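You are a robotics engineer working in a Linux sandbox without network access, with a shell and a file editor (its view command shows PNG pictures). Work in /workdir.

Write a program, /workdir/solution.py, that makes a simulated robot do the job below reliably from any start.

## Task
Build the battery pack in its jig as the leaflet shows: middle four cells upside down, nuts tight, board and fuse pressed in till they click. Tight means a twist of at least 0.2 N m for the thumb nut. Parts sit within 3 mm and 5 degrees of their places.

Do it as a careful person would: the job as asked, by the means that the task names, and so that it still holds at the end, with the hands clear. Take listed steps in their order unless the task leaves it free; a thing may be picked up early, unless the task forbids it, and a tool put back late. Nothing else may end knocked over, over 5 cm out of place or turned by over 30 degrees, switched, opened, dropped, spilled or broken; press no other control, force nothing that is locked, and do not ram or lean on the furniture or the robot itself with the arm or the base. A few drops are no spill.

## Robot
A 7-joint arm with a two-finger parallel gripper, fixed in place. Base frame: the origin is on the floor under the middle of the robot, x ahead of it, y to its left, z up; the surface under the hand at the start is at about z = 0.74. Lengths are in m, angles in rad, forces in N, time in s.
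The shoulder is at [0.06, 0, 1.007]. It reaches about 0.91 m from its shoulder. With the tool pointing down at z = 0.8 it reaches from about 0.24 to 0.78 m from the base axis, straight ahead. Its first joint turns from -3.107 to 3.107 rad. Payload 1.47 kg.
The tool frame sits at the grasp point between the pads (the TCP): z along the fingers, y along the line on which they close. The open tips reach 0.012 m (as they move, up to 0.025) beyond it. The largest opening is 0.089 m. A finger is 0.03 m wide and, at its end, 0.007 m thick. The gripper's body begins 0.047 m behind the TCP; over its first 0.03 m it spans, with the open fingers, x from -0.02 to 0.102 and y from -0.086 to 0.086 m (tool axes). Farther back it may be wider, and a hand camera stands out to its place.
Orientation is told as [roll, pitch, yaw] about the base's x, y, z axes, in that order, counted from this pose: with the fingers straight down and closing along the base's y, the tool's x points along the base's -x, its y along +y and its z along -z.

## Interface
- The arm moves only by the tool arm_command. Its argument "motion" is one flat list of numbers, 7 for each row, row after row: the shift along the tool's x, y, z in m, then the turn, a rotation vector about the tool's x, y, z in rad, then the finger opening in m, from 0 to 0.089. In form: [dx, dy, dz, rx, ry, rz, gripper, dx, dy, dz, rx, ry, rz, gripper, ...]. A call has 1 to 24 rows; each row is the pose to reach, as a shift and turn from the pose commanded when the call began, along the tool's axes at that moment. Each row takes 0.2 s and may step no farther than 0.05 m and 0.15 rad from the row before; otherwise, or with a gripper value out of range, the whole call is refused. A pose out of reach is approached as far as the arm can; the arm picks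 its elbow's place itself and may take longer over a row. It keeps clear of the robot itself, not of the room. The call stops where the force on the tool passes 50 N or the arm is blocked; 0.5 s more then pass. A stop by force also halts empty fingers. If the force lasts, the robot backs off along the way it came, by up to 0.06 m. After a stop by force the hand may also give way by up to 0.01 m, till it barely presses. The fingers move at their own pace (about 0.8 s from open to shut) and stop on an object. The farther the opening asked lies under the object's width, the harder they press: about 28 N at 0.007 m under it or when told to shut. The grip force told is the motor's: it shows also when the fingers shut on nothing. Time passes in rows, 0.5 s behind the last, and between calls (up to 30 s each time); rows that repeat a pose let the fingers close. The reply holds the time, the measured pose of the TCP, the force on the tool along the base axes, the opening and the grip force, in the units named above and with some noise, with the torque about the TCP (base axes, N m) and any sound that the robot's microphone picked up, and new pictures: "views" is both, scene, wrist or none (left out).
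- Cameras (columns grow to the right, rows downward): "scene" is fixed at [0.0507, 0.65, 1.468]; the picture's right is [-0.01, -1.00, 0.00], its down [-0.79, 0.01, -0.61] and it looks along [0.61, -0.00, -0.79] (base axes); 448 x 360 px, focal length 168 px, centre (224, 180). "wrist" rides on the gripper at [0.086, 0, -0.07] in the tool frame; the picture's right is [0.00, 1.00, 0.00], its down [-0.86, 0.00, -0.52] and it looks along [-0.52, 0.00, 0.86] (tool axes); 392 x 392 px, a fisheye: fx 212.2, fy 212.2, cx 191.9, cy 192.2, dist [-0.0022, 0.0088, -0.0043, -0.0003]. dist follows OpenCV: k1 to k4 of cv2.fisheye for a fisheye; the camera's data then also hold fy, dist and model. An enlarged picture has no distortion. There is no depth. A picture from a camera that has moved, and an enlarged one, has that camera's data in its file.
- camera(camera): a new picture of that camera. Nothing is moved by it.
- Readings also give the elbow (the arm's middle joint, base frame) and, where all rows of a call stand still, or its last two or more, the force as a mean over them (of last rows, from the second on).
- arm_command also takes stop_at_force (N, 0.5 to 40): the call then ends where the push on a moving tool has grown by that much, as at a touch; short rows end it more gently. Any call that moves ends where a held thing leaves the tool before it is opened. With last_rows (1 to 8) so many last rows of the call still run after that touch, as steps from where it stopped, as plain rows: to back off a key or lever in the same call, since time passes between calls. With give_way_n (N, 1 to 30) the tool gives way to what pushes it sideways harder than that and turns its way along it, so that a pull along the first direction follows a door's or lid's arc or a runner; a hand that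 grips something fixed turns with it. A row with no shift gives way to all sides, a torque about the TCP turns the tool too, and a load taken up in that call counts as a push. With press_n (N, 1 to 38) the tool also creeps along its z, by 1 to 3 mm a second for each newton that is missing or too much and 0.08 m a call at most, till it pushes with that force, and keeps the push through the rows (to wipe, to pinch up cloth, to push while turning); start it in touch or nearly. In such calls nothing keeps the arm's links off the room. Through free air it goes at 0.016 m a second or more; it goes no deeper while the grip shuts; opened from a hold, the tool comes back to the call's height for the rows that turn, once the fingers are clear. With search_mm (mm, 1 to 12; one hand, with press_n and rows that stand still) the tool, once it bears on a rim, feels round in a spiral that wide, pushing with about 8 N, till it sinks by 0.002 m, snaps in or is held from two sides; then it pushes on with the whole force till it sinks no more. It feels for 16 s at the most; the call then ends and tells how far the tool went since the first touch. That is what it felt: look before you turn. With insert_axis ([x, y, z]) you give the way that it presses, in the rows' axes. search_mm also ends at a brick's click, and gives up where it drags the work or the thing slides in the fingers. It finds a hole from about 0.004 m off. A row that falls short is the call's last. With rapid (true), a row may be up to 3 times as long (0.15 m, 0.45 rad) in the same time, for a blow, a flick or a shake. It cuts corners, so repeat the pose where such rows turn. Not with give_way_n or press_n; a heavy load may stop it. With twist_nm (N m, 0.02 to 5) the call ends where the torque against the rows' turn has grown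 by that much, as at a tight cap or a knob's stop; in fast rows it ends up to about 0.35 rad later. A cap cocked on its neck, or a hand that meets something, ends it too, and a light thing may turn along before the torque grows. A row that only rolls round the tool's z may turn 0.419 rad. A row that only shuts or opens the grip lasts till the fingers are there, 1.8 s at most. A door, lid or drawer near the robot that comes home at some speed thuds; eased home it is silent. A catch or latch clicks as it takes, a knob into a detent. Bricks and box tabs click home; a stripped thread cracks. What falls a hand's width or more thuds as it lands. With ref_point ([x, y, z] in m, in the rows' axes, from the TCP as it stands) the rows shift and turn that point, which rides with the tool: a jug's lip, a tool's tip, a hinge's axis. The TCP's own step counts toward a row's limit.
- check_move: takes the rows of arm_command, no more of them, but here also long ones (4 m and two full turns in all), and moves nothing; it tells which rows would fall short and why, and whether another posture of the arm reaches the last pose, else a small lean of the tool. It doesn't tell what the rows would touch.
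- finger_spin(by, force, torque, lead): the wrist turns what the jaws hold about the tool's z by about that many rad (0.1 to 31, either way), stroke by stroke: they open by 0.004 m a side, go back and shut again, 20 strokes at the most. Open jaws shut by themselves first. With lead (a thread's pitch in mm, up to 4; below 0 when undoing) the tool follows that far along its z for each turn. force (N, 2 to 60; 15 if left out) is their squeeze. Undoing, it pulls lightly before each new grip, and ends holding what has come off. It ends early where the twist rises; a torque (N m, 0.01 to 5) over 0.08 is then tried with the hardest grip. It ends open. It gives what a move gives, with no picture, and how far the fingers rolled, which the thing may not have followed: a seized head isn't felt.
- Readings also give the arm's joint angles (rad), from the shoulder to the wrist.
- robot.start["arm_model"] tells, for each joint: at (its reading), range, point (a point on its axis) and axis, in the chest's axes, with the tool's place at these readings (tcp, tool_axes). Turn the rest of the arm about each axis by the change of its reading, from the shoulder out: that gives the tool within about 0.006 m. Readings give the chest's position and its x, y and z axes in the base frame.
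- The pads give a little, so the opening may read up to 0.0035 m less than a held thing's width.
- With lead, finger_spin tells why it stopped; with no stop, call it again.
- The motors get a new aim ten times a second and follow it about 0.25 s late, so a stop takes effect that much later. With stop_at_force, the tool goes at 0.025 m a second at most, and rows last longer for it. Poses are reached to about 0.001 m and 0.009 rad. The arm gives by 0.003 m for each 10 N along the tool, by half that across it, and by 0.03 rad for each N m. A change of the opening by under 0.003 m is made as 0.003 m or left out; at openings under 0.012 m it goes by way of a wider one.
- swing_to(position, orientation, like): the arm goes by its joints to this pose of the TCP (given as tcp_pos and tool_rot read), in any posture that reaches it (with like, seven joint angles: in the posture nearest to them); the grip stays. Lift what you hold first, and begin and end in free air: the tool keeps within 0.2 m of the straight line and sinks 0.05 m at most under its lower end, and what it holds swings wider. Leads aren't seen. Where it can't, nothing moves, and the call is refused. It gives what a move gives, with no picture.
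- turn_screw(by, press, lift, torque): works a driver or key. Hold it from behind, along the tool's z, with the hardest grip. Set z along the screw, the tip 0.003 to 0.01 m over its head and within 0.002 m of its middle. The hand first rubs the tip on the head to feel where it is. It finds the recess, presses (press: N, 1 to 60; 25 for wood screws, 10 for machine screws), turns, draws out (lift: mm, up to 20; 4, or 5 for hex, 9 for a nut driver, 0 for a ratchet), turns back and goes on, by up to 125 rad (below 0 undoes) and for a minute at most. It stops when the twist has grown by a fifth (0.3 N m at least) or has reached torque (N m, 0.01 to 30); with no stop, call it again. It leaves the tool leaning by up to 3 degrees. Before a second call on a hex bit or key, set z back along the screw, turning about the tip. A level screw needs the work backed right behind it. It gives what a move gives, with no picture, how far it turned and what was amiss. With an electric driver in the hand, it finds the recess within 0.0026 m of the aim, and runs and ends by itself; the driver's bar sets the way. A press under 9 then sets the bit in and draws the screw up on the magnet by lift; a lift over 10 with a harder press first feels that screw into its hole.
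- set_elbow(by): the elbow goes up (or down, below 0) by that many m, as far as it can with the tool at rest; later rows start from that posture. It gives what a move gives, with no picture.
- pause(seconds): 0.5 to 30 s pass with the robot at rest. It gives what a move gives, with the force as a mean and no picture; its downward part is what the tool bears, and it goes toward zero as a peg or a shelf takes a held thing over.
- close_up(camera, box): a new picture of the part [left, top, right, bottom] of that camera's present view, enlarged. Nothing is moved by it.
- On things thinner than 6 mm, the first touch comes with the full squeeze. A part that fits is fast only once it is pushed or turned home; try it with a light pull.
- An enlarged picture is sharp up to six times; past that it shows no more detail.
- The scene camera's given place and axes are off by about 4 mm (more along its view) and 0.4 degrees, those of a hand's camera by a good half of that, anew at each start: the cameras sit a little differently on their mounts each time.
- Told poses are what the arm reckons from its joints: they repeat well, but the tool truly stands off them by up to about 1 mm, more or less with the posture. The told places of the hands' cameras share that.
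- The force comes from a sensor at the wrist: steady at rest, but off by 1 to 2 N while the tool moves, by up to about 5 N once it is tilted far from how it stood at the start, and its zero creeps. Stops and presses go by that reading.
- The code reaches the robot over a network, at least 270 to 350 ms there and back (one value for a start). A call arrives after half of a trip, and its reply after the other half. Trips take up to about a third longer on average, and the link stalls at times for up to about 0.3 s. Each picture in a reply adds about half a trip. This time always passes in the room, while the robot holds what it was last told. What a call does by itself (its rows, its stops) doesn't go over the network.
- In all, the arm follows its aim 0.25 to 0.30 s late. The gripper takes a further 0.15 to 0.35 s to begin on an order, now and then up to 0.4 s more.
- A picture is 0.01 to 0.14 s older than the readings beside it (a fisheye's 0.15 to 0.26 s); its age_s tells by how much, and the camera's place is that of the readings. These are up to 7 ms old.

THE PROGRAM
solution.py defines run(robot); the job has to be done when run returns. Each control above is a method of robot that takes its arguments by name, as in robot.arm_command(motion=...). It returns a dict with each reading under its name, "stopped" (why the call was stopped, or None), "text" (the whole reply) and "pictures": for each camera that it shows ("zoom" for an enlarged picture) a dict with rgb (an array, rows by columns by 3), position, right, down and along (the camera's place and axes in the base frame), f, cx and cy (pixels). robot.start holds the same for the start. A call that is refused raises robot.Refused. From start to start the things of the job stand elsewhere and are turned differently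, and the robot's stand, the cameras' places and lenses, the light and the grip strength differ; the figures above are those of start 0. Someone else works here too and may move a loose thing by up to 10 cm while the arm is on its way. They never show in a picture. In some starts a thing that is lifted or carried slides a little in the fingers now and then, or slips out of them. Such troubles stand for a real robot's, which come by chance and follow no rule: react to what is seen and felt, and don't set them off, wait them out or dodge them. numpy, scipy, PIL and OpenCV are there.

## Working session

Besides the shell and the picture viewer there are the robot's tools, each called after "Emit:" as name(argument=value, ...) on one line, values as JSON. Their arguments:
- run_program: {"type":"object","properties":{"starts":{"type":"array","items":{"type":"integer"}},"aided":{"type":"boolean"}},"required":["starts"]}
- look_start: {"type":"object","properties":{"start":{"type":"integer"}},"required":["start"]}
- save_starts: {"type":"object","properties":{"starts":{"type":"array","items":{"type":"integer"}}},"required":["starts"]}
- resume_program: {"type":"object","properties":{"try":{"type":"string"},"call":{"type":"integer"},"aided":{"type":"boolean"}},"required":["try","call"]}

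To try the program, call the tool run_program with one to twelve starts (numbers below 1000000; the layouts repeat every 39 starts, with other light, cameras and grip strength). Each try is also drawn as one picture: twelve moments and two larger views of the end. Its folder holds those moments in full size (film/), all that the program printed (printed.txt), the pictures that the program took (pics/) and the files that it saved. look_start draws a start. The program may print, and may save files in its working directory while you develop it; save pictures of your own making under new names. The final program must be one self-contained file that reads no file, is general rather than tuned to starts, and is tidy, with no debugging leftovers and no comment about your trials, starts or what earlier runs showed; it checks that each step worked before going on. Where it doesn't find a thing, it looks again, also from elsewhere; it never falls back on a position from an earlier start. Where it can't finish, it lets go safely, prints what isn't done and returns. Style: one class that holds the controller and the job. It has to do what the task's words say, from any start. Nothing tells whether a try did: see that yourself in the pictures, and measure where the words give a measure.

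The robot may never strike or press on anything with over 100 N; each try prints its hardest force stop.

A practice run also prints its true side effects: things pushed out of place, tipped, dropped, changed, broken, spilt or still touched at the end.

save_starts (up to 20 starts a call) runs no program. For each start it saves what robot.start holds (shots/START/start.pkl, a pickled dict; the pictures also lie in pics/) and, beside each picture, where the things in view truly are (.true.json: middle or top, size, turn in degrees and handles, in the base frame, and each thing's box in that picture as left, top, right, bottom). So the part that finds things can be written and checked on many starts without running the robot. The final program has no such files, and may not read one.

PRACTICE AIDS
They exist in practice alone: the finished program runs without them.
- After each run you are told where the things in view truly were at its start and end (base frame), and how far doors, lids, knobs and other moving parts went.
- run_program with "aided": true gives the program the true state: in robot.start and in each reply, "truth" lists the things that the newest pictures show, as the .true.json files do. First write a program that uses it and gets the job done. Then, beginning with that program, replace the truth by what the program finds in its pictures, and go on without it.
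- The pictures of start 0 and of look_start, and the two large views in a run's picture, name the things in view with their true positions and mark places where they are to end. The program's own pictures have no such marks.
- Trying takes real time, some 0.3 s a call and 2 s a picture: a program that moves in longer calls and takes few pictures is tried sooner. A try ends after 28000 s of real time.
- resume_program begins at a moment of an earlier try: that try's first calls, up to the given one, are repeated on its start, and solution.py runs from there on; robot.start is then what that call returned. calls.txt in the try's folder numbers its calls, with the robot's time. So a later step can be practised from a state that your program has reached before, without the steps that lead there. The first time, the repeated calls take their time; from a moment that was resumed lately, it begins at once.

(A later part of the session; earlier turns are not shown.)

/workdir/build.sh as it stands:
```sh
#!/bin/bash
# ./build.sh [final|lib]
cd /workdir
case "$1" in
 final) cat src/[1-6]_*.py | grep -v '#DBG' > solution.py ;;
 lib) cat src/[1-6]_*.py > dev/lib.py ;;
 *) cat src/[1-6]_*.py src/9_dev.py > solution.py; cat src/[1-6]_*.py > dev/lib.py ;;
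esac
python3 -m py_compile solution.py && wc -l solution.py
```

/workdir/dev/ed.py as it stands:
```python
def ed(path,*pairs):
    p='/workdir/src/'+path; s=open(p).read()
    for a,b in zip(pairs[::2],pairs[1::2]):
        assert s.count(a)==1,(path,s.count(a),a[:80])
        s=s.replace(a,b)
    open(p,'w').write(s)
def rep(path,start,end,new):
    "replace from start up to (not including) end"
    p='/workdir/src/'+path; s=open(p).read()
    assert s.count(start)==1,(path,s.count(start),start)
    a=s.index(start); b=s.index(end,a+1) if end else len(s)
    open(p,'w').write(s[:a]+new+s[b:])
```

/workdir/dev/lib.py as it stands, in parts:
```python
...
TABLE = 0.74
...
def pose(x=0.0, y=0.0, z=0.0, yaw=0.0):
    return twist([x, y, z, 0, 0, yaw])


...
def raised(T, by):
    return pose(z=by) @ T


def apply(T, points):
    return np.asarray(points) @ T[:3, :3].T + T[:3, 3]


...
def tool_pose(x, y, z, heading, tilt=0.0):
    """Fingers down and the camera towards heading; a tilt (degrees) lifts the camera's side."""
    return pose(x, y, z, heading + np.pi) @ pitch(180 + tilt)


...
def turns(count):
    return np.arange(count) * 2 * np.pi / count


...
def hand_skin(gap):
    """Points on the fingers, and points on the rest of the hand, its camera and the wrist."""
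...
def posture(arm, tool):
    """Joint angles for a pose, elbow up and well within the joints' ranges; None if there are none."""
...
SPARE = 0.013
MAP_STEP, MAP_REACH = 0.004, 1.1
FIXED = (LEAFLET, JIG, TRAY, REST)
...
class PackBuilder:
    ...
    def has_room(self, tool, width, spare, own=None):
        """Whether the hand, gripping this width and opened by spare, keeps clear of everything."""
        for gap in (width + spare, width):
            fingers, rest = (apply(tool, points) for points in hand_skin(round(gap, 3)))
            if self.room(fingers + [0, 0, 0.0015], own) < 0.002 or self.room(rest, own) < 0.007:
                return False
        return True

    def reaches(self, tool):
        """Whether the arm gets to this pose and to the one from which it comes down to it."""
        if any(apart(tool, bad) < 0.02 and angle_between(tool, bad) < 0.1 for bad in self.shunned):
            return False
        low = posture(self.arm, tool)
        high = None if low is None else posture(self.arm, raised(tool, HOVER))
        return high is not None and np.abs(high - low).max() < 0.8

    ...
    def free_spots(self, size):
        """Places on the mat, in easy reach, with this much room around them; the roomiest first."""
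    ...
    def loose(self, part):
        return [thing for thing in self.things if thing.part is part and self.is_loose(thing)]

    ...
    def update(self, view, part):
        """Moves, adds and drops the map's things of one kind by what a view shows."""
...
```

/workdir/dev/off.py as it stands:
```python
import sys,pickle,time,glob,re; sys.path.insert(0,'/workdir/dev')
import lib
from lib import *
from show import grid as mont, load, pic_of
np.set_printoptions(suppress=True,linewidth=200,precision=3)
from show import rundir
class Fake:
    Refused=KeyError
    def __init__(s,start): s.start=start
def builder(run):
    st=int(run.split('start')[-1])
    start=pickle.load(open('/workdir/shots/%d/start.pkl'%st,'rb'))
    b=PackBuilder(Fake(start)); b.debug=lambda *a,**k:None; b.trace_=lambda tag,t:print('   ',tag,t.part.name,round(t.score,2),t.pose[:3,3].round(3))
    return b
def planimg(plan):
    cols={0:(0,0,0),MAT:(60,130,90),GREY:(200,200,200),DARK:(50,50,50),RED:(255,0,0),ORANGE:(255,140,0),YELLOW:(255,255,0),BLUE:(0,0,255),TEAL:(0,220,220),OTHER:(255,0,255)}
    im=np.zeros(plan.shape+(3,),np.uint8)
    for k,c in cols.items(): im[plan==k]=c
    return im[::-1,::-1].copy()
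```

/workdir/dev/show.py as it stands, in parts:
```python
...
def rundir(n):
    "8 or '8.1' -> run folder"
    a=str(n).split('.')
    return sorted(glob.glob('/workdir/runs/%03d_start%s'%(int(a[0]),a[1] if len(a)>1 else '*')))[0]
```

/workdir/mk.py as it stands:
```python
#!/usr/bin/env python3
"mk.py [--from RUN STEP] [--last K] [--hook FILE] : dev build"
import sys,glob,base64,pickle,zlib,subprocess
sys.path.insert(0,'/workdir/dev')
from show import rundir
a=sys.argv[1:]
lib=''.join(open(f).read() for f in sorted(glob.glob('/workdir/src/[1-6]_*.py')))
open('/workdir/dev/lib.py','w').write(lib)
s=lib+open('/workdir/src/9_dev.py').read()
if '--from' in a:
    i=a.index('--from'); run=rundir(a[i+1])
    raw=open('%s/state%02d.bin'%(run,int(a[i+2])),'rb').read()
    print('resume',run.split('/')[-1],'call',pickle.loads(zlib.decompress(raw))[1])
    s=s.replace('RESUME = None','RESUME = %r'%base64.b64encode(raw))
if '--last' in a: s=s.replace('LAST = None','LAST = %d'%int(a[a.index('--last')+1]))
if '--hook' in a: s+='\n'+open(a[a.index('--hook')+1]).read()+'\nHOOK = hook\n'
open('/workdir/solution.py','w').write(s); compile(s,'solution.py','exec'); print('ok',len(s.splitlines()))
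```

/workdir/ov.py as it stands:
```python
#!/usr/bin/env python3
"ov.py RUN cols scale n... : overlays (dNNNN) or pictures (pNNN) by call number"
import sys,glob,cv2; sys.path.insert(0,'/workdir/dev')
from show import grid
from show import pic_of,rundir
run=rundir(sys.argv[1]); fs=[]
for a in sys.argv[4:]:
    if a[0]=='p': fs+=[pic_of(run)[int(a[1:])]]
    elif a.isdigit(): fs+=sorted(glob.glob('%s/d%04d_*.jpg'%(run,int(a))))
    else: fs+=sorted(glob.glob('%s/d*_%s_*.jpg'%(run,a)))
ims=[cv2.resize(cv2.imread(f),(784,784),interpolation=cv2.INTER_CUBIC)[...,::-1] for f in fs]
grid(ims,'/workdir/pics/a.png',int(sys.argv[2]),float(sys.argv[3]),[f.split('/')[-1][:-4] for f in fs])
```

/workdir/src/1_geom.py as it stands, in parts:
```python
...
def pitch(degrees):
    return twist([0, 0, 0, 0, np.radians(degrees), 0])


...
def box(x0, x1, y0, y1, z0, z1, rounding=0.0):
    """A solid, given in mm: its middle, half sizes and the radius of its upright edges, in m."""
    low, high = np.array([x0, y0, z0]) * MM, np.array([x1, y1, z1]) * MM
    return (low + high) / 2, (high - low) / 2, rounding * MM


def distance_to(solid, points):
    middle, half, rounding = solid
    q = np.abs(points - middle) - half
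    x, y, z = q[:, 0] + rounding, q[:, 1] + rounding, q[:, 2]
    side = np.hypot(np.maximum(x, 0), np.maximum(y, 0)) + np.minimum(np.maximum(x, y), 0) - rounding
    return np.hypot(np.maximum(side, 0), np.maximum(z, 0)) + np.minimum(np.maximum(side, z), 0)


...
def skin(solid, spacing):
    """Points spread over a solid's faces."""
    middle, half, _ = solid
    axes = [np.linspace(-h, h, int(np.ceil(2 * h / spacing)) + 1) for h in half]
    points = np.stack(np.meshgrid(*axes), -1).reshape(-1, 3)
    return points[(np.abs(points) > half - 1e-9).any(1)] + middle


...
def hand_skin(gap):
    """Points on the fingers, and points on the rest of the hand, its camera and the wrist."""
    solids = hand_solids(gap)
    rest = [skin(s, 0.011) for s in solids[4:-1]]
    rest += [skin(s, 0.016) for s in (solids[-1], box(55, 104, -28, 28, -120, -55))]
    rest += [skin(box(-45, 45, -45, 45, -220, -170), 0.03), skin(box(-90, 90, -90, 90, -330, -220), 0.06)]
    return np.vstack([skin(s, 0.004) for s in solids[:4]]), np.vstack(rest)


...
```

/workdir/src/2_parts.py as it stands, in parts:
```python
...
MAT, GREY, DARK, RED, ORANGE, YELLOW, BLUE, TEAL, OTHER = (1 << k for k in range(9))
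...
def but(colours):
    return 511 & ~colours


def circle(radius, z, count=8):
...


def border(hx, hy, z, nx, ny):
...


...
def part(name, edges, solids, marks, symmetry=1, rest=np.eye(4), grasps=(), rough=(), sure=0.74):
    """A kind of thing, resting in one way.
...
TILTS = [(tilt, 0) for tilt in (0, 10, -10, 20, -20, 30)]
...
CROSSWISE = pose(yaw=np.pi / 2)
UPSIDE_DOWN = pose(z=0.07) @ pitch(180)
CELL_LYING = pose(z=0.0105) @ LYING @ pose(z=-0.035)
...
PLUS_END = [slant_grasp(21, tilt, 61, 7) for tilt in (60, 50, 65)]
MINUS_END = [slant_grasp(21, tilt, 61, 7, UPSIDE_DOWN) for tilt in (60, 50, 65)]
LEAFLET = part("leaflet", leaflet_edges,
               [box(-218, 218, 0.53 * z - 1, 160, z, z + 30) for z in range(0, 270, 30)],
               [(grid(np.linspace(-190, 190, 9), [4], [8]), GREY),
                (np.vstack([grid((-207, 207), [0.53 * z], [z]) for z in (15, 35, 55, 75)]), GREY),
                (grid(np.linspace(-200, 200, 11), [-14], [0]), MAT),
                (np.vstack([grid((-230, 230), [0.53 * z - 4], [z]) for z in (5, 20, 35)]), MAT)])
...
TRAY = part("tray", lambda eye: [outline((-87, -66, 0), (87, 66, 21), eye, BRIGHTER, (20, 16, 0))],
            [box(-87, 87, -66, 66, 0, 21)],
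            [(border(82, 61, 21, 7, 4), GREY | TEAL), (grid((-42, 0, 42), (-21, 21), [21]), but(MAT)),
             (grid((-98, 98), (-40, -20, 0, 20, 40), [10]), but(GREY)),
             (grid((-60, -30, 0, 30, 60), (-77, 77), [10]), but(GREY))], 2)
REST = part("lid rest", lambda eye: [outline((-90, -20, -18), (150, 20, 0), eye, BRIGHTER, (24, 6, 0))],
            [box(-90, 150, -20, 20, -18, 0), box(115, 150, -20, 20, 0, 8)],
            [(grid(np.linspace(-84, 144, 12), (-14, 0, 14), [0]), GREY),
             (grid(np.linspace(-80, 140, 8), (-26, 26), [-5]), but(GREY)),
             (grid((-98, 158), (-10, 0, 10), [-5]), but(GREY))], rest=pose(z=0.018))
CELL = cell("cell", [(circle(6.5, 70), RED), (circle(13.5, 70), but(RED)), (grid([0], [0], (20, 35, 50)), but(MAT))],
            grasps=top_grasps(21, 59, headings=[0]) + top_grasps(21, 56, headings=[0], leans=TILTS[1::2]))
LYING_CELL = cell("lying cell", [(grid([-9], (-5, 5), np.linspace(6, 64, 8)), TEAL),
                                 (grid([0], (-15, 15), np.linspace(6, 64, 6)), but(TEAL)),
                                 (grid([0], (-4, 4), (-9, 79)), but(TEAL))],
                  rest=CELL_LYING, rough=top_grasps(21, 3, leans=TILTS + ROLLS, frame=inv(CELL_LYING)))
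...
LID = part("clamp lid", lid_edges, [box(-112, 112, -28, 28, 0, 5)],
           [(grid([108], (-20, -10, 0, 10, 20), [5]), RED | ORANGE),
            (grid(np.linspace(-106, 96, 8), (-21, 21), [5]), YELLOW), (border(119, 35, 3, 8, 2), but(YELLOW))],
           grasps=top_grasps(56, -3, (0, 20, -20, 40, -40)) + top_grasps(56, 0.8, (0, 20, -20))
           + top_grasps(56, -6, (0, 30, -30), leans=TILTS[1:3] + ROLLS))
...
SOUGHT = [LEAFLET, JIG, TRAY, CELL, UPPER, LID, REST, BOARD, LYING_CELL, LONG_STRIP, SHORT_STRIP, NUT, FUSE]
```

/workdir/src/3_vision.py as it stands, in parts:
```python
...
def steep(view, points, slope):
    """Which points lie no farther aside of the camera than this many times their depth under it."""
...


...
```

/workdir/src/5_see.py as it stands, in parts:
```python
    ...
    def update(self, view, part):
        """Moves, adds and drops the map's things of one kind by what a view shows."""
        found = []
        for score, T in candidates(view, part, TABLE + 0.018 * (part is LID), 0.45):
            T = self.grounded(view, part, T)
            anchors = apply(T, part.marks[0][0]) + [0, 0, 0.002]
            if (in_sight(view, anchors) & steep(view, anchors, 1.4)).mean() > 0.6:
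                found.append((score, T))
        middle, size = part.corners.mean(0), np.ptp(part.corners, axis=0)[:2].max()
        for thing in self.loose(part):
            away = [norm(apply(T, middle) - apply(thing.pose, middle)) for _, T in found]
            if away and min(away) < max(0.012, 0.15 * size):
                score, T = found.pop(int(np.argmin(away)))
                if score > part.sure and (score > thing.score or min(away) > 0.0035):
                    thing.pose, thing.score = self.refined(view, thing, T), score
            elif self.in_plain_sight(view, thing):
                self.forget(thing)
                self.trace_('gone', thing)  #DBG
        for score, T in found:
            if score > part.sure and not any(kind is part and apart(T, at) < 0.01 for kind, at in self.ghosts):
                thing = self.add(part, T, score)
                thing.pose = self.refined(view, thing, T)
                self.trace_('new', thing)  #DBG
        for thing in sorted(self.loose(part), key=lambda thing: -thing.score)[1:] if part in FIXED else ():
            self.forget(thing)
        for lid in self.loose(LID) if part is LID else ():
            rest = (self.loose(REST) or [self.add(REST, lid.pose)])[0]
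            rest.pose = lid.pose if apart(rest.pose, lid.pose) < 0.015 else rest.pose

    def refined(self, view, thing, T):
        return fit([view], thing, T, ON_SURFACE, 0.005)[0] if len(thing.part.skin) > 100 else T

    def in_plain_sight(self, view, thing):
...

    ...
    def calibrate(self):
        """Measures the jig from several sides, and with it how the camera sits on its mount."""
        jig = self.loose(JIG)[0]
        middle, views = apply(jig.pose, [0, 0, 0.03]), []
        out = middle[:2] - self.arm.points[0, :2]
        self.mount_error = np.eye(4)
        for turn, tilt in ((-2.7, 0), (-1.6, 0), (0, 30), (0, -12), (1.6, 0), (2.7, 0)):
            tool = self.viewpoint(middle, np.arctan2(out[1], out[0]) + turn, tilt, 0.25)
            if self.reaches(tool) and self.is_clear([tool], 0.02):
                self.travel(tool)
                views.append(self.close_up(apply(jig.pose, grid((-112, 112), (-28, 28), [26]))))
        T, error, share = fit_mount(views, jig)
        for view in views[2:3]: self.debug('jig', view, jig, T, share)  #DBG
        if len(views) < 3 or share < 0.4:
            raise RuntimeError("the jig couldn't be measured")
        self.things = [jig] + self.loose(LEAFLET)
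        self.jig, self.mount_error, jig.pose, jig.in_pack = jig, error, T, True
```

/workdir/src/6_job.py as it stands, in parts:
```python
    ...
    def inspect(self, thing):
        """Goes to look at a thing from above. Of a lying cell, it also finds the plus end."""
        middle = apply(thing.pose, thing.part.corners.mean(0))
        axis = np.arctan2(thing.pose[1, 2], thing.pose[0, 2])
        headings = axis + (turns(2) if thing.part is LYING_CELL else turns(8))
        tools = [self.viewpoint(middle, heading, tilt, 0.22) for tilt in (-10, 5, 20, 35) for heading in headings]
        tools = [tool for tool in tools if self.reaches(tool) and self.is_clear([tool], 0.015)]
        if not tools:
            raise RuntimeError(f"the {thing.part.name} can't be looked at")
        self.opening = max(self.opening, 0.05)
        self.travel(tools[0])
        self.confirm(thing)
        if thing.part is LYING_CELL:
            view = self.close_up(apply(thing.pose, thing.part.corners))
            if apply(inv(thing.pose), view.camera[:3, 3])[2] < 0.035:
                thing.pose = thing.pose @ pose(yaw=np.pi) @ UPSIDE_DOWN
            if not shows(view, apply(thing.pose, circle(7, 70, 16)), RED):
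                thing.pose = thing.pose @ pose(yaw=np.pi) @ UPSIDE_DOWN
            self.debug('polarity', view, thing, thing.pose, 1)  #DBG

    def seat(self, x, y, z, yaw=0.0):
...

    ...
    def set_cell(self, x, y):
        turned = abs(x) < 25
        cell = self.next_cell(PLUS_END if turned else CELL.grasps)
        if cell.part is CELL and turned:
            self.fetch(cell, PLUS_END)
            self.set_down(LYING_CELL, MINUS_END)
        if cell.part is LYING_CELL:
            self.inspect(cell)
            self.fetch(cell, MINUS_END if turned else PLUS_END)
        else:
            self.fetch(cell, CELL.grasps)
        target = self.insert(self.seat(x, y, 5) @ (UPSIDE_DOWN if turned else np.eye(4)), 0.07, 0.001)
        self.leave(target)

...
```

```bash
cd /workdir && cut -c1-190 runs/009_start0/printed.txt | head -70; grep '^#' runs/009_start0/log.txt | head -60
```

```text
== step 0 finding the jig and the parts call 0 t 0 cpu 0
mount [ 0.86  0.55 -1.64  2.16  0.31 -1.49] own [0.43 0.15 0.16 0.1  0.26 0.05]
  [16] jig jig share 0.89 change [ 1.4 -1.3  0.1] [0.  0.  0.2] at [0.3956 0.3824 0.7906]
== step 1 cell 1 call 26 t 49.0 cpu 9
  [30] measure lying cell share 0.00 change [0. 0. 0.] [0. 0. 0.] at [0.1915 0.5805 0.7505] | vs round cell [  5.5  -0.5 -28.5] tilt 0
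cell 1: what looked like a lying cell is none
  [37] measure cell share 0.16 change [-1.   3.4 -0. ] [-0. -0. -0.] at [0.4387 0.3252 0.775 ]
cell 1: what looked like a cell is none
  [44] measure cell share 0.02 change [ 1.3 -1.3  0. ] [0. 0. 0.] at [0.4615 0.3408 0.775 ]
cell 1: what looked like a cell is none
  [49] measure cell share 0.81 change [-0.8 -0.4  0. ] [-0. -0. -0.] at [0.1951 0.5227 0.779 ] | vs round cell [-0.9  0.7  0. ] tilt 0
  [55] hold cell share 0.85 change [-0.  -0.1 -0.3] [ 0.   0.2 -0. ] at [0.1954 0.5229 0.9103] | vs round cell [-0.6  0.9  0.3] tilt 0
  [58] hold cell share 0.82 change [ 0.  -0.1 -0. ] [ 0.   0.1 -0. ] at [0.3596 0.4359 0.866 ] | vs round cell [-0.4 -0.1  0. ] tilt 0
   insert cell drop 0.0 short 0.0012
  [65] sits cell share 0.79 change [-0.4 -0.2  0.4] [ 0.1 -0.1 -0. ] at [0.3598 0.4352 0.7885] | vs round cell [-0.2  0.2 -0.5] tilt 0
== step 2 cell 2 call 65 t 114.4 cpu 15
  [69] measure cell share 0.83 change [-1.  -0.3  0. ] [-0. -0.  0.] at [0.2196 0.5567 0.779 ] | vs round cell [-0.4  0.7  0. ] tilt 0
  [75] hold cell share 0.91 change [ 1.2 -0.1 -1.4] [-0.9 -0.5 -0. ] at [0.2196 0.558  0.9116] | vs round cell [-0.4  1.   0.6] tilt 1
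  [78] hold cell share 0.91 change [ 0.  0. -0.] [-0. -0. -0.] at [0.3418 0.4175 0.8659] | vs round cell [-0.2  0.5  0.9] tilt 0
   insert cell drop 0.0 short 0.0022
  [86] sits cell share 0.60 change [-0.6 -0.   0.4] [ 0.  -0.1 -0. ] at [0.3418 0.4177 0.7885] | vs round cell [-0.2  0.7 -0.5] tilt 0
== step 3 cell 3 call 86 t 149.7 cpu 16
  [90] measure cell share 0.98 change [-0.6  0.2  0. ] [ 0. -0.  0.] at [0.2443 0.5909 0.779 ] | vs round cell [-0.7  0.9  0. ] tilt 0
  [96] hold cell share 0.85 change [ 1.5 -0.1 -2.1] [-0.8 -0.4 -0. ] at [0.2447 0.5915 0.9117] | vs round cell [-0.3  0.5  0.7] tilt 1
  [99] hold cell share 0.83 change [ 0.   0.  -0.1] [ 0. -0.  0.] at [0.377  0.418  0.8666] | vs round cell [-0.   1.   0.6] tilt 1
   insert cell drop 0.014 short 0.0003
  [105] sits cell share 0.70 change [-0.4  0.1  0.3] [ 0.  -0.1 -0. ] at [0.3774 0.4178 0.7884] | vs round cell [-0.6  0.8 -0.6] tilt 0
== step 4 cell 4 call 105 t 183.1 cpu 18
  [109] measure cell share 0.83 change [-0.9 -0.2  0. ] [ 0.   0.  -0.1] at [0.1612 0.5474 0.779 ] | vs round cell [-0.8  0.4  0. ] tilt 0
  [115] hold cell share 0.91 change [ 1.1 -0.  -0.8] [-0.9 -0.4 -0. ] at [0.1609 0.5476 0.9112] | vs round cell [-0.1  0.6  1.2] tilt 1
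  [118] hold cell share 0.93 change [ 0.  -0.  -0.1] [-0. -0. -0.] at [0.3591 0.4005 0.8664] | vs round cell [0.1 0.5 0.4] tilt 0
   insert cell drop 0.012 short 0.0003
  [124] sits cell share 0.58 change [-0.7  0.1  0.2] [ 0.  -0.1 -0. ] at [0.3595 0.4002 0.7884] | vs round cell [-0.5  1.2 -0.6] tilt 0
== step 5 cell 5 call 124 t 217.6 cpu 19
  [128] measure cell share 0.79 change [-1.2  0.2 -0. ] [-0. -0.  0.] at [0.1855 0.5815 0.779 ] | vs round cell [-0.5  0.5 -0. ] tilt 0
  [134] hold cell share 0.83 change [ 1.4  0.  -0.5] [-0.6 -0.3  0. ] at [0.1857 0.581  0.9103] | vs round cell [-0.3 -0.  -0.7] tilt 0
cell 5: there is no free spot for the lying cell
  [135] hold cell share 0.83 change [ 0.   0.  -0.1] [-0.  0.  0.] at [0.1856 0.5809 0.9102] | vs round cell [-0.4 -0.1  0.2] tilt 0
  [139] hold cell share 0.79 change [ 0.1 -0.1  0.1] [ 0. -0.  0.] at [0.5992 0.2802 0.835 ] | vs round cell [-0.8  0.2 -0. ] tilt 1
  [141] arm_command [0.6143, 0.2719, 0.8154] F [-0.3, -0.7, 0.8] gap 0.0207 {'stopped': 'stopped in row 18: the force on the tool changed by as much as was asked; t'}
  [149] measure cell share 0.93 change [-0.1  0.4  0.1] [-0.   0.  -0.5] at [0.5999 0.2804 0.7751] | vs round cell [-0.1  0.4  0.1] tilt 0
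  [155] hold cell share 0.81 change [ 0.4 -0.1  0.3] [-0.  0.  0.] at [0.5901 0.2763 0.9083] | vs round cell [-0.9  0.3 -0.7] tilt 0
cell 5: there is no free spot for the lying cell
  [156] hold cell share 0.82 change [ 0.1 -0.  -0. ] [-0.  -0.1  0. ] at [0.5902 0.2763 0.9084] | vs round cell [-0.8  0.3 -0.6] tilt 0
  [159] hold cell share 0.77 change [ 0.1  0.  -0. ] [ 0. -0. -0.] at [0.5992 0.2807 0.8343] | vs round cell [-0.8  0.7 -0.7] tilt 0
  [161] arm_command [0.6154, 0.271, 0.8154] F [0.0, -0.8, 1.0] gap 0.0207 {'stopped': 'stopped in row 18: the force on the tool changed by as much as was asked; t'}
  [169] measure cell share 1.00 change [-0.7  0.6  0. ] [-0.   0.  -0.1] at [0.5993 0.2806 0.775 ] | vs round cell [-0.7  0.6  0. ] tilt 0
  [175] hold cell share 0.79 change [ 0.5 -0.1  0.4] [0.  0.1 0. ] at [0.5886 0.2771 0.9085] | vs round cell [-0.4  1.1 -0.5] tilt 0
cell 5: there is no free spot for the lying cell
  [176] hold cell share 0.78 change [ 0.1 -0.   0.1] [ 0.  -0.1  0. ] at [0.5886 0.2772 0.9085] | vs round cell [-0.4  1.2 -0.5] tilt 0
  [179] hold cell share 0.85 change [ 0.1 -0.  -0.1] [ 0. -0. -0.] at [0.599  0.2802 0.8341] | vs round cell [-1.   1.2 -0.9] tilt 0
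  [181] arm_command [0.6163, 0.2697, 0.8153] F [0.0, -0.6, 0.4] gap 0.0207 {'stopped': 'stopped in row 17: the force on the tool changed by as much as was asked; t'}
  [189] measure cell share 0.95 change [-0.  -0.4  0. ] [-0.  0. -0.] at [0.6    0.2796 0.775 ] | vs round cell [-0.  -0.4  0. ] tilt 0
  [195] hold cell share 0.78 change [0.3 0.2 0.2] [-0.  0.  0.] at [0.5895 0.276  0.9102] | vs round cell [-0.5  1.  -0.8] tilt 0
cell 5: there is no free spot for the lying cell
  [196] hold cell share 0.81 change [0.1 0.  0. ] [-0. -0.  0.] at [0.5895 0.2759 0.9101] | vs round cell [-0.5  0.9  0.1] tilt 0
  [199] hold cell share 0.82 change [ 0.1  0.  -0.1] [-0.  0.  0.] at [0.5986 0.2804 0.8355] | vs round cell [-0.4  0.4 -0.5] tilt 0
  [209] measure cell share 0.95 change [0.  0.6 0. ] [-0.   0.  -0.3] at [0.6    0.2806 0.775 ] | vs round cell [ 0.  -0.4  0. ] tilt 0
  [215] hold cell share 0.75 change [0.4 0.2 0.3] [-0.1  0.1  0. ] at [0.5896 0.277  0.9101] | vs round cell [-0.4  1.   0.1] tilt 0
cell 5: there is no free spot for the lying cell
Not done: cell 5
== end call 215 t 389.6 cpu 52
   cells 7
# new tray 0.78 [0.17  0.592 0.74 ] 144
# new cell 1.00 [0.094 0.595 0.744] -0
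# new cell 1.00 [0.119 0.628 0.744] -0
# new cell 1.00 [0.128 0.57  0.744] -0
# new cell 1.00 [0.142 0.662 0.744] -0
# new cell 1.00 [0.153 0.604 0.744] -0
# new cell 1.00 [0.162 0.545 0.744] -0
# new cell 1.00 [0.176 0.637 0.744] -0
# new cell 1.00 [0.186 0.58  0.744] -0
# new cell 1.00 [0.196 0.521 0.744] -0
# new cell 1.00 [0.21  0.613 0.744] -0
# new cell 1.00 [0.22  0.555 0.744] -0
# new cell 1.00 [0.243 0.588 0.744] -0
# new thumb nut 1.00 [0.216 0.442 0.74 ] -0
# new thumb nut 1.00 [0.263 0.328 0.74 ] -0
# new jig 0.80 [0.392 0.384 0.748] -45
# new cell 0.88 [0.434 0.312 0.74 ] -0
# new cell 0.88 [0.456 0.333 0.74 ] -0
# new long copper strip 1.00 [0.376 0.516 0.74 ] 134
# new thumb nut 0.80 [0.61  0.473 0.74 ] -0
# new fuse 1.00 [0.464 0.153 0.742] -160
# new leaflet 1.00 [0.518 0.514 0.74 ] -48
# new cell 0.75 [0.451 0.303 0.74 ] -0
# new clamp lid 1.00 [0.564 0.157 0.758] -38
# new circuit board 0.89 [0.764 0.299 0.74 ] 42
# new short copper strip 1.00 [0.392 0.203 0.74 ] 1
# new cell 0.77 [0.479 0.274 0.74 ] -0
# new cell 0.77 [0.496 0.291 0.74 ] -0
# new cell 0.75 [0.485 0.281 0.74 ] -0
# new upper cell holder 1.00 [0.539 0.019 0.74 ] 132
# new clamp lid 1.00 [0.566 0.156 0.758] -38
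# new circuit board 1.00 [0.766 0.299 0.74 ] 43
# new fuse 1.00 [0.467 0.151 0.742] -170
# gone cell 0.77 [0.479 0.274 0.74 ] -0
# gone cell 0.77 [0.496 0.291 0.74 ] -0
# gone cell 0.75 [0.485 0.281 0.74 ] -0
# new cell 0.75 [0.479 0.303 0.74 ] -0
# new lying cell 1.00 [0.218 0.558 0.75 ] 140
# new long copper strip 0.96 [0.379 0.516 0.74 ] 134
# new short copper strip 1.00 [0.393 0.202 0.74 ] 3
# new thumb nut 1.00 [0.22  0.443 0.74 ] -0
# new tray 0.76 [0.169 0.594 0.74 ] 144
# new cell 1.00 [0.128 0.572 0.744] -0
# new cell 1.00 [0.152 0.606 0.744] -0
# new cell 1.00 [0.162 0.548 0.744] -0
# new cell 1.00 [0.177 0.64  0.744] -0
# new cell 1.00 [0.187 0.581 0.744] -0
# new cell 1.00 [0.196 0.523 0.744] -0
# new cell 1.00 [0.211 0.616 0.744] -0
# new cell 1.00 [0.221 0.557 0.744] -0
# new cell 1.00 [0.245 0.591 0.744] -0
# new cell 0.75 [0.119 0.63  0.744] -0
# new thumb nut 1.00 [0.266 0.33  0.74 ] -0
# new cell 1.00 [0.093 0.597 0.744] -0
# new cell 1.00 [0.142 0.665 0.744] -0
# new cell 0.75 [0.44  0.322 0.74 ] -0
# new cell 0.75 [0.46  0.342 0.74 ] -0
# gone cell 0.75 [0.479 0.303 0.74 ] -0
```

View /workdir/runs/009_start0/film.png

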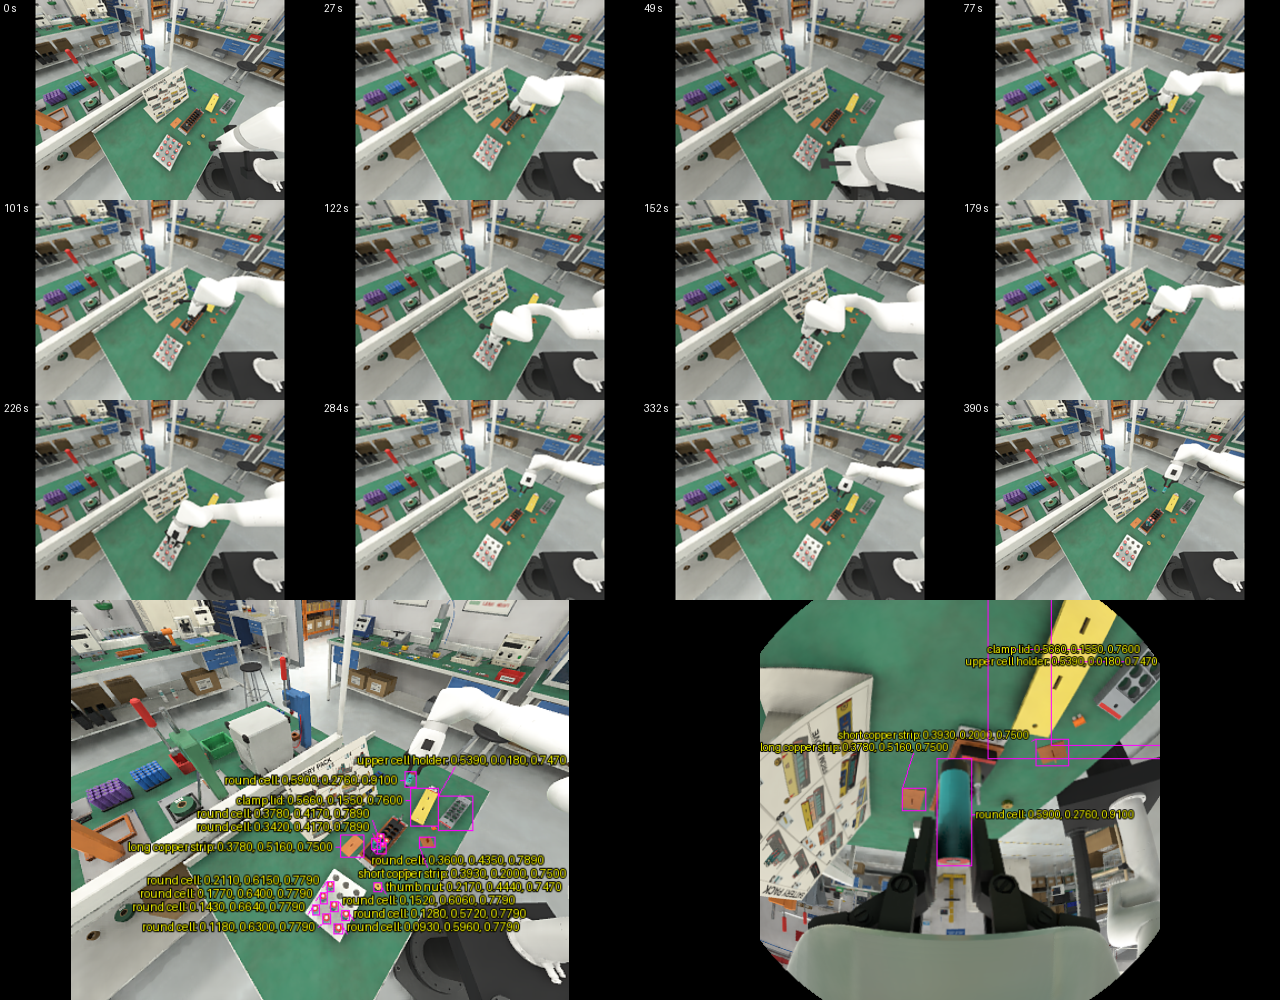

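```bash
cd /workdir/dev && cat >> off.py <<'E'

import zlib
PARTS={p.name:p for p in SOUGHT}
def state(run,k):
    run=rundir(run)
    b=builder(run); first,n,st=pickle.loads(zlib.decompress(open('%s/state%02d.bin'%(run,k),'rb').read()))
    vars(b).update(st)
    b.things=[SimpleNamespace(**dict(t,part=PARTS[t['part']])) for t in st['things']]
    b.jig,b.held=(None if st[a] is None else b.things[st[a]] for a in ('jig','held'))
    b.ghosts=[(PARTS[p],T) for p,T in st['ghosts']]
    return b
def mapimg(b,s=800):
    im=np.zeros((900,900,3),np.uint8)+40
    px=lambda p:(int(700-p[1]*s),int(780-p[0]*s))
    for p in np.argwhere(b.mat)*MAP_STEP-MAP_REACH: cv2.circle(im,px(p),2,(50,110,80),-1)
    for t in b.things:
        cv2.polylines(im,[cv2.convexHull(np.array([px(p) for p in apply(t.pose,t.part.corners)]))],True,(255,255,255))
        if t.part is not CELL: cv2.putText(im,t.part.name[:6],px(t.pose[:3,3]),0,0.4,(255,255,0))
    for r in (0.33,0.62): cv2.circle(im,px((0.06,0)),int(r*s),(120,120,255))
    return im,px
E
cat > t5.py <<'E'
from off import *
b=state(9,5)
cell=b.loose(CELL)[0]; b.held=cell; b.grasp=PLUS_END[0]
im,px=mapimg(b)
spots=b.free_spots(0.0365+0.012); print(len(spots))
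for sp in spots:
    s=''
    for yaw in turns(12):
        T=pose(*sp,TABLE,yaw)@LYING_CELL.rest
        c=''
        for at,g in [(raised(T,0.002),b.grasp),(T,MINUS_END[0])]:
            c+='r' if not b.reaches(at@g.tool) else 'o' if not b.has_room(at@g.tool,g.width,SPARE+0.01) else '+'
        s+=c+' '
    cv2.circle(im,px(sp),3,(255,0,0),-1)
    print(sp,s)
g=PLUS_END[0]; tool=pose(0,0,TABLE)@LYING_CELL.rest@g.tool
f,r=(apply(tool,p) for p in hand_skin(0.044)); print(f[:,2].min()-TABLE,r[:,2].min()-TABLE)
f,r=(apply(tool,p) for p in hand_skin(0.021)); print(f[:,2].min()-TABLE,r[:,2].min()-TABLE)
cv2.imwrite('/workdir/pics/a.png',im[...,::-1])
E
python3 t5.py | awk 'NR<14 || NR>60'
```

```text
60
[0.6  0.28] ro rr ro ro or or or or or or or ro 
[0.62 0.26] ro rr ro ro or or or or or or or ro 
[0.12 0.44] oo oo ro rr oo +o +o +r rr rr +r +r 
[0.6  0.26] ro rr ro ro or or or or or or or ro 
[0.18 0.36] oo oo rr rr oo +o +o rr rr rr rr +o 
[0.1  0.46] oo oo ro rr ro +o +o +r rr +r +r +r 
[0.3  0.24] oo rr rr oo +o +o rr rr rr rr +o oo 
[0.62 0.24] ro rr ro ro or or or or or or or ro 
[0.5  0.42] ro ro ro ro rr or or rr or or or rr 
[0.12 0.42] oo oo ro rr oo +o +o +r rr rr rr +r 
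[0.48 0.44] ro ro ro ro rr or or or rr or or rr 
[0.1  0.44] oo oo oo rr oo +o +o +r rr rr rr +r 
[0.08 0.44] oo oo oo rr +o +o +o +r rr rr rr +r 
0.004268992393024695 0.021670916181671496
0.0034999999999999476 0.020901923788646637
```

View /workdir/pics/a.png

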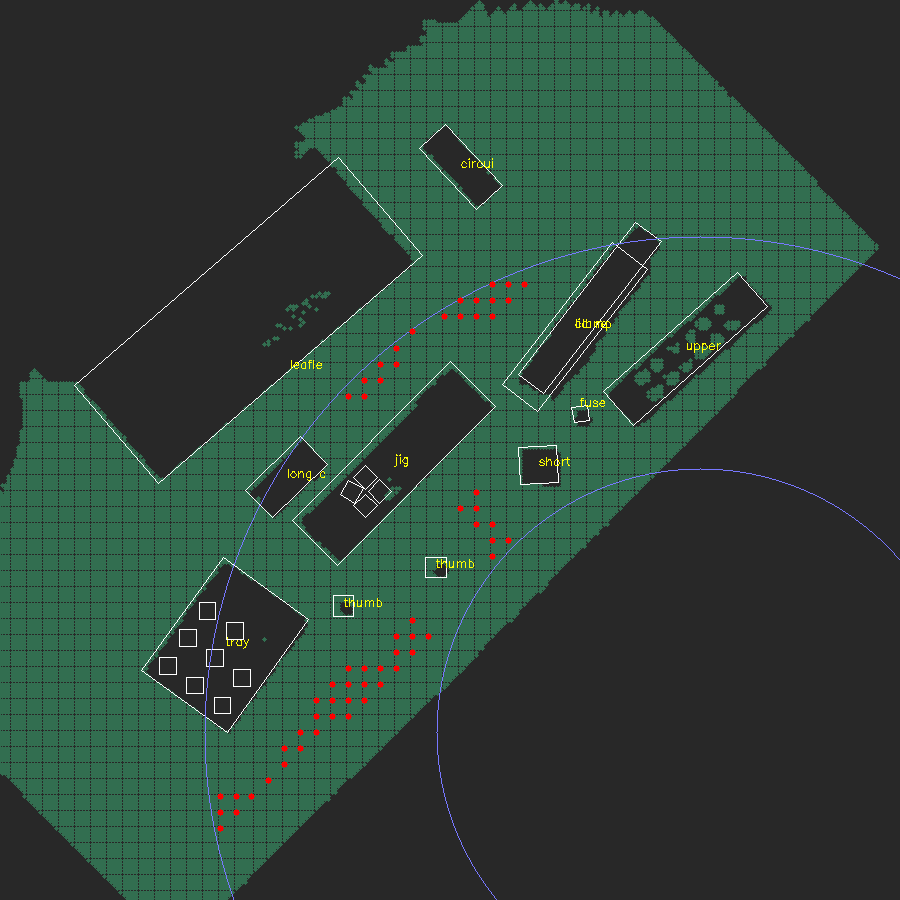

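```bash
cd /workdir/dev && cat > t6.py <<'E'
from off import *
b=state(9,5)
for tilt in (60,50):
  print('tilt',tilt,'  heading rel. outward', *['%4d'%h for h in range(0,181,15)])
  for r in np.arange(0.3,0.75,0.04):
    s=''
    for h in range(0,181,15):
        tool=tool_pose(0.06+r*np.cos(.7),r*np.sin(.7),0.765,.7+np.radians(h),tilt)
        q=posture(b.arm,tool)
        s+='    .' if q is None else ' %4s'%('+' if b.reaches(tool) else 'h')
    print('%.2f'%r,' '*24,s)
for r in (0.36,0.44,0.52,0.6):
  for h in (60,90,105):
    tool=tool_pose(0.06+r*np.cos(.7),r*np.sin(.7),0.765,.7+np.radians(h),60); print(r,h,posture(b.arm,tool))
E
python3 t6.py
```

```text
tilt 60   heading rel. outward    0   15   30   45   60   75   90  105  120  135  150  165  180
0.30                              .    .    .    .    .    .    +    +    +    .    .    .    .
0.34                              .    .    .    .    .    +    +    +    +    +    .    .    .
0.38                              .    .    .    .    +    +    +    +    +    +    .    .    .
0.42                              .    .    .    +    +    +    +    +    +    +    +    .    .
0.46                              +    .    .    +    +    +    +    +    +    +    +    .    .
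0.50                              +    .    +    +    +    +    +    +    +    +    .    .    .
0.54                              +    .    +    +    +    +    +    +    +    .    .    .    .
0.58                              +    h    +    +    +    +    +    +    .    .    .    .    .
0.62                              +    +    +    +    +    +    +    .    .    .    .    .    .
0.66                              +    +    +    +    +    +    +    .    .    .    .    .    .
0.70                              +    +    +    +    +    +    .    .    .    .    .    .    .
0.74                              +    +    +    +    +    .    .    .    .    .    .    .    .
tilt 50   heading rel. outward    0   15   30   45   60   75   90  105  120  135  150  165  180
0.30                              .    .    .    +    +    +    +    +    +    +    .    .    .
0.34                              .    .    .    +    +    +    +    +    +    +    .    .    .
0.38                              .    .    +    +    .    +    +    +    +    +    .    .    .
0.42                              +    .    +    +    +    +    +    +    +    +    +    .    .
0.46                              +    +    +    +    +    +    +    +    +    +    +    .    .
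0.50                              +    +    +    +    +    +    +    +    +    +    +    .    .
0.54                              +    h    +    +    +    +    +    +    +    +    .    .    .
0.58                              +    +    +    +    +    +    +    +    +    .    .    .    .
0.62                              +    +    +    +    +    +    +    +    .    .    .    .    .
0.66                              +    +    +    +    +    +    +    .    .    .    .    .    .
0.70                              +    +    +    +    +    +    .    .    .    .    .    .    .
0.74                              +    +    +    +    +    .    .    .    .    .    .    .    .
0.36 60 [ 0.15   0.318  0.036  2.601  1.448  1.049 -2.884]
0.36 90 [ 0.141  0.486  0.072  2.29   0.915  1.221 -2.782]
0.36 105 [ 0.2    0.572  0.065  2.125  0.718  1.34  -2.775]
0.44 60 [ 0.222  0.443  0.074  2.375  1.48   1.012 -2.762]
0.44 90 [ 0.198  0.63   0.093  2.028  0.927  1.253 -2.654]
0.44 105 [ 0.244  0.734  0.085  1.827  0.729  1.41  -2.651]
0.52 60 [ 0.268  0.585  0.107  2.121  1.459  0.972 -2.625]
0.52 90 [ 0.239  0.802  0.118  1.72   0.91   1.295 -2.51 ]
0.52 105 [ 0.282  0.937  0.105  1.457  0.724  1.504 -2.507]
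0.6 60 [ 0.292  0.75   0.15   1.832  1.384  0.931 -2.464]
0.6 90 [ 0.279  1.022  0.143  1.323  0.869  1.366 -2.339]
0.6 105 [ 0.326  1.257  0.128  0.877  0.713  1.672 -2.306]
```

```bash
cd /workdir/dev && python3 - <<'E'
from ed import *
ed('1_geom.py','skin(box(-45, 45, -45, 45, -220, -170), 0.03), skin(box(-90, 90, -90, 90, -330, -220), 0.06)',
 'skin(box(-45, 45, -45, 45, -210, -170), 0.03), skin(box(-62, 62, -70, 70, -300, -210), 0.04)')
ed('2_parts.py','UPSIDE_DOWN = pose(z=0.07) @ pitch(180)','UPSIDE_DOWN = pose(z=0.07, yaw=np.pi) @ pitch(180)',
'headings=[0], leans=TILTS[1::2]))','headings=[0], leans=TILTS[1::2]), sure=0.9)',
'[(border(82, 61, 21, 7, 4), GREY | TEAL), (grid','[(border(82, 61, 21, 7, 4), GREY | TEAL | RED), (grid',
'but(GREY))], 2)\nREST','but(GREY))], 2, sure=0.7)\nREST')
s=open('/workdir/src/5_see.py').read()
s=open('/workdir/src/6_job.py').read().replace('thing.pose @ pose(yaw=np.pi) @ UPSIDE_DOWN','thing.pose @ UPSIDE_DOWN').replace('self.seat(x, y, 5)','self.seat(x, y, 5.8)')
open('/workdir/src/6_job.py','w').write(s)
ed('5_see.py','''steep(view, anchors, 1.4)).mean() > 0.6:''','''steep(view, anchors, 1.4)).mean() > 0.6 and not self.clashes(part, T):''',
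'''            elif self.in_plain_sight(view, thing):''','''            elif self.in_plain_sight(view, thing) or self.clashes(part, thing.pose):''',
'''    def refined(''','''    def clashes(self, part, T):
        """Whether a part at this pose would stand inside one of the big things that stay put."""
        if part in FIXED or part is LID:
            return False
        points = apply(T, part.skin)
        inside = [distance_to(solid, apply(inv(thing.pose), points)) < 0 for thing in self.things
                  if thing.part in FIXED and (thing.part, part) != (TRAY, CELL) for solid in thing.part.solids]
        return np.any(inside, 0).mean() > 0.15

    def refined(''',
'self.things = [jig] + self.loose(LEAFLET)','self.things = [thing for thing in self.things if thing.part in FIXED and thing.part is not REST]')
E
grep -n "in FIXED\|!= (TRAY" ../src/*.py; python3 - <<'E'
from types import SimpleNamespace as N
import numpy as np
a=N(name='a',x=np.zeros(3)); b=N(name='b',x=np.zeros(3))
print(a in (b,a), (a,b)!=(a,a))
E
cd .. && ./build.sh lib && cd dev && python3 t5.py | awk 'NR<14 || NR>60'
```

```text
../src/5_see.py:90:        for thing in sorted(self.loose(part), key=lambda thing: -thing.score)[1:] if part in FIXED else ():
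../src/5_see.py:98:        if part in FIXED or part is LID:
../src/5_see.py:102:                  if thing.part in FIXED and (thing.part, part) != (TRAY, CELL) for solid in thing.part.solids]
../src/5_see.py:115:        if part in FIXED or part is LID:
../src/5_see.py:215:        self.things = [thing for thing in self.things if thing.part in FIXED and thing.part is not REST]
True True
1502 solution.py
60
[0.6  0.28] ro ro ro ro oo or or or or or oo ro 
[0.62 0.26] ro ro ro ro oo or or or or or oo ro 
[0.12 0.44] o+ o+ rr rr o+ ++ +o +o rr rr +o ++ 
[0.6  0.26] ro ro ro ro oo or or or or or oo ro 
[0.18 0.36] o+ or rr rr +r ++ +o ro rr rr ro ++ 
[0.1  0.46] o+ o+ rr r+ r+ +o +o +o rr +r +r o+ 
[0.3  0.24] or rr rr or ++ +o ro rr rr ro ++ o+ 
[0.62 0.24] ro ro ro ro +o or or or or or o+ ro 
[0.5  0.42] ro rr ro ro ro or or rr or or or ro 
[0.12 0.42] o+ o+ rr rr or ++ +o +o rr rr ro ++ 
[0.48 0.44] ro ro rr ro ro or or or rr or or ro 
[0.1  0.44] o+ o+ or rr or ++ +o +o ro rr ro ++ 
[0.08 0.44] o+ o+ or rr +r ++ +o +o ro rr r+ ++ 
0.004268992393024695 0.021670916181671496
0.0034999999999999476 0.020901923788646637
```

```bash
cd /workdir && ./mk.py --from 9 5
```

```text
resume 009_start0 call 124
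ok 1511
```

Emit:
resume_program(try="009_start0", call=124, aided=true)

```text
start 0: the program ran to its end; ended at 348 s after 80 calls; force stops 0; side effects: none; picture: runs/010_start0/film.png
truly, at the start (base frame, m): round cell middle [0.093, 0.596, 0.779], turned -106.0 degrees; round cell middle [0.127, 0.572, 0.779], turned -59.0 degrees; round cell middle [0.162, 0.547, 0.779], turned -12.0 degrees; round cell middle [0.196, 0.522, 0.779], turned -105.0 degrees; round cell middle [0.118, 0.63, 0.779], turned -58.0 degrees; round cell middle [0.152, 0.606, 0.779], turned -11.0 degrees; round cell middle [0.186, 0.581, 0.779], turned -104.0 degrees; round cell middle [0.22, 0.556, 0.779], turned -57.0 degrees; round cell middle [0.143, 0.664, 0.779], turned -10.0 degrees; round cell middle [0.177, 0.64, 0.779], turned -103.0 degrees; round cell middle [0.211, 0.615, 0.779], turned -56.0 degrees; round cell middle [0.245, 0.59, 0.779], turned -9.0 degrees; upper cell holder middle [0.539, 0.018, 0.747], turned 132.0 degrees; long copper strip middle [0.378, 0.516, 0.75], turned 134.0 degrees; short copper strip middle [0.393, 0.2, 0.75], turned -179.0 degrees; clamp lid middle [0.566, 0.155, 0.76], turned -38.0 degrees
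truly, at the end (base frame, m): round cell middle [0.093, 0.596, 0.779], turned -106.0 degrees; round cell middle [0.128, 0.572, 0.779], turned -59.0 degrees; round cell middle [0.36, 0.399, 0.789], turned -11.0 degrees; round cell middle [0.36, 0.435, 0.789], turned -105.0 degrees; round cell middle [0.118, 0.63, 0.779], turned -58.0 degrees; round cell middle [0.152, 0.606, 0.779], turned -11.0 degrees; round cell middle [0.123, 0.443, 0.75], turned -120.0 degrees; round cell middle [0.342, 0.417, 0.789], turned -72.0 degrees; round cell middle [0.143, 0.664, 0.779], turned -10.0 degrees; round cell middle [0.177, 0.64, 0.779], turned -103.0 degrees; round cell middle [0.122, 0.443, 0.771], turned -120.0 degrees; round cell middle [0.378, 0.417, 0.789], turned -12.0 degrees; upper cell holder middle [0.539, 0.018, 0.747], turned 132.0 degrees; long copper strip middle [0.378, 0.516, 0.75], turned 134.0 degrees; short copper strip middle [0.393, 0.2, 0.75], turned -179.0 degrees; clamp lid middle [0.566, 0.155, 0.76], turned -38.0 degrees
0.82 change [ 1.1  0.  -0.4] [-0.8 -0.4  0. ] at [0.1865 0.5807 0.9101] | vs round cell [-0.5 -0.3  0.1] tilt 1
  [138] hold cell share 0.83 change [-0.  0. -0.] [-0. -0.  0.] at [0.1205 0.4404 0.8108] | vs round cell [-0.5  0.4 -0.2] tilt 91
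  [140] arm_command [0.0848, 0.4606, 0.7679] F [-0.2, -0.7, 0.5] gap 0.0207 {'stopped': 'stopped in row 17: the force on the tool changed by as much as was asked; t'}
  [147] measure lying cell share 0.97 change [1.1 1.9 0. ] [ 0.   0.  -0.1] at [0.1211 0.4419 0.7505] | vs round cell [-0.9  0.9 -0.5] tilt 90
  [148] polarity lying cell share 1.00 change [ 0.  0. -0.] [0. 0. 0.] at [0.1211 0.4419 0.7505] | vs round cell [-0.9  0.9 -0.5] tilt 90
  [153] measure lying cell share 0.41 change [0.3 0.3 0. ] [0.  0.  0.6] at [0.1154 0.4445 0.7505] | vs round cell [-6.6  3.5 -0.5] tilt 90
cell 5: what looked like a lying cell is none
  [160] measure cell share 0.83 change [-1.  -0.2  0. ] [0. 0. 0.] at [0.2101 0.6154 0.779 ] | vs round cell [-0.9  0.4  0. ] tilt 0
  [166] hold cell share 0.77 change [0.6 0.  0.3] [-0.   0.1  0. ] at [0.21   0.6161 0.9102] | vs round cell [0.  1.1 0.2] tilt 0
  [170] hold cell share 0.84 change [ 0.1  0.1 -0. ] [-0.  -0.1  0. ] at [0.119  0.4401 0.8106] | vs round cell [-1.   0.1 -0.4] tilt 90
  [173] arm_command [0.1567, 0.4216, 0.7878] F [0.5, -1.0, 1.1] gap 0.0203 {'stopped': 'stopped in row 2: the force on the tool changed by as much as was asked; th'}
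  [180] measure lying cell share 0.50 change [-0.4  1.1 -0.3] [-3.1 -4.9  0.6] at [0.1131 0.449  0.7538] | vs round cell [-9.9  6.   3.8] tilt 90
  [181] polarity lying cell share 1.00 change [0. 0. 0.] [-0. -0. -0.] at [0.1131 0.449  0.7538] | vs round cell [-9.9  6.   3.8] tilt 90
  [184] measure lying cell share 0.43 change [-0.6 -1.3  0. ] [-0.  -0.  -0.2] at [0.1028 0.4531 0.7505] | vs round cell [-20.2  10.1   0.5] tilt 90
cell 5: what looked like a lying cell is none
  [191] measure lying cell share 0.27 change [-1.2  0.9  0. ] [0.  0.  0.3] at [0.0952 0.459  0.7505]
cell 5: what looked like a lying cell is none
  [197] measure lying cell share 0.36 change [-3.4  1.1  0. ] [-0.  -0.  -0.2] at [0.1402 0.4306 0.7505] | vs round cell [ 17.2 -12.4   0.5] tilt 90
cell 5: what looked like a lying cell is none
  [204] measure cell share 0.33 change [0.1 0.5 0.4] [ 4.2 -0.7 -0.1] at [0.0975 0.5973 0.7753] | vs round cell [ 4.5  1.3 -3.7] tilt 0
cell 5: what looked like a cell is none
Not done: cell 5
== end call 204 t 345.7 cpu 14
   cells 5
```

```bash
cd /workdir && ls runs/010_start0/pics | head -20; ./ov.py 10 3 0.65 138 147 153 p152 180 204; grep -n '^#\|^15[0-3]' runs/010_start0/log.txt | cut -c1-250 | head -30
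```

```text
153_zoom.json
153_zoom.png
156_wrist.json
156_wrist.png
157_zoom.json
157_zoom.png
164_zoom.json
164_zoom.png
168_wrist.json
168_wrist.png
169_zoom.json
169_zoom.png
178_wrist.json
178_wrist.png
179_zoom.json
179_zoom.png
180_zoom.json
180_zoom.png
185_wrist.json
185_wrist.png
26:150 swing_to {'position': [0.156, 0.422, 0.899], 'orientation': [0.0, 1.047, -0.525], 'like': [0.866, 0.138, 0.026, 2.324, 1.114, 1.258, -2.429]} -> {'t': 266.0, 'tcp_pos': [0.1561, 0.4219, 0.8992], 'tool_rot': [-0.005, 1.051, -0.527], 'contact_fo
27:151 arm_command {'rows': 3, 'last': [-0.0609, -0.0, 0.0351, -0.0, 0.0, -0.0, 0.05]} -> {'t': 267.5, 'tcp_pos': [0.1568, 0.4221, 0.8294], 'tool_rot': [0.002, 1.049, -0.522], 'contact_force': [0.1, -0.8, 0.2], 'finger_gap': 0.0495, 'gripper_force': 
28:152 camera {'camera': 'wrist'} -> {'taken': ''}
29:153 close_up {'camera': 'wrist', 'box': [140, 180, 236, 276]} -> {'3.80 times; it has an f, cx and cy of its own': ''}
56:# new lying cell 0.75 [0.127 0.441 0.75 ] 150
72:# new tray 0.75 [0.172 0.591 0.74 ] 144
73:# new lying cell 0.81 [0.177 0.409 0.75 ] 150
```

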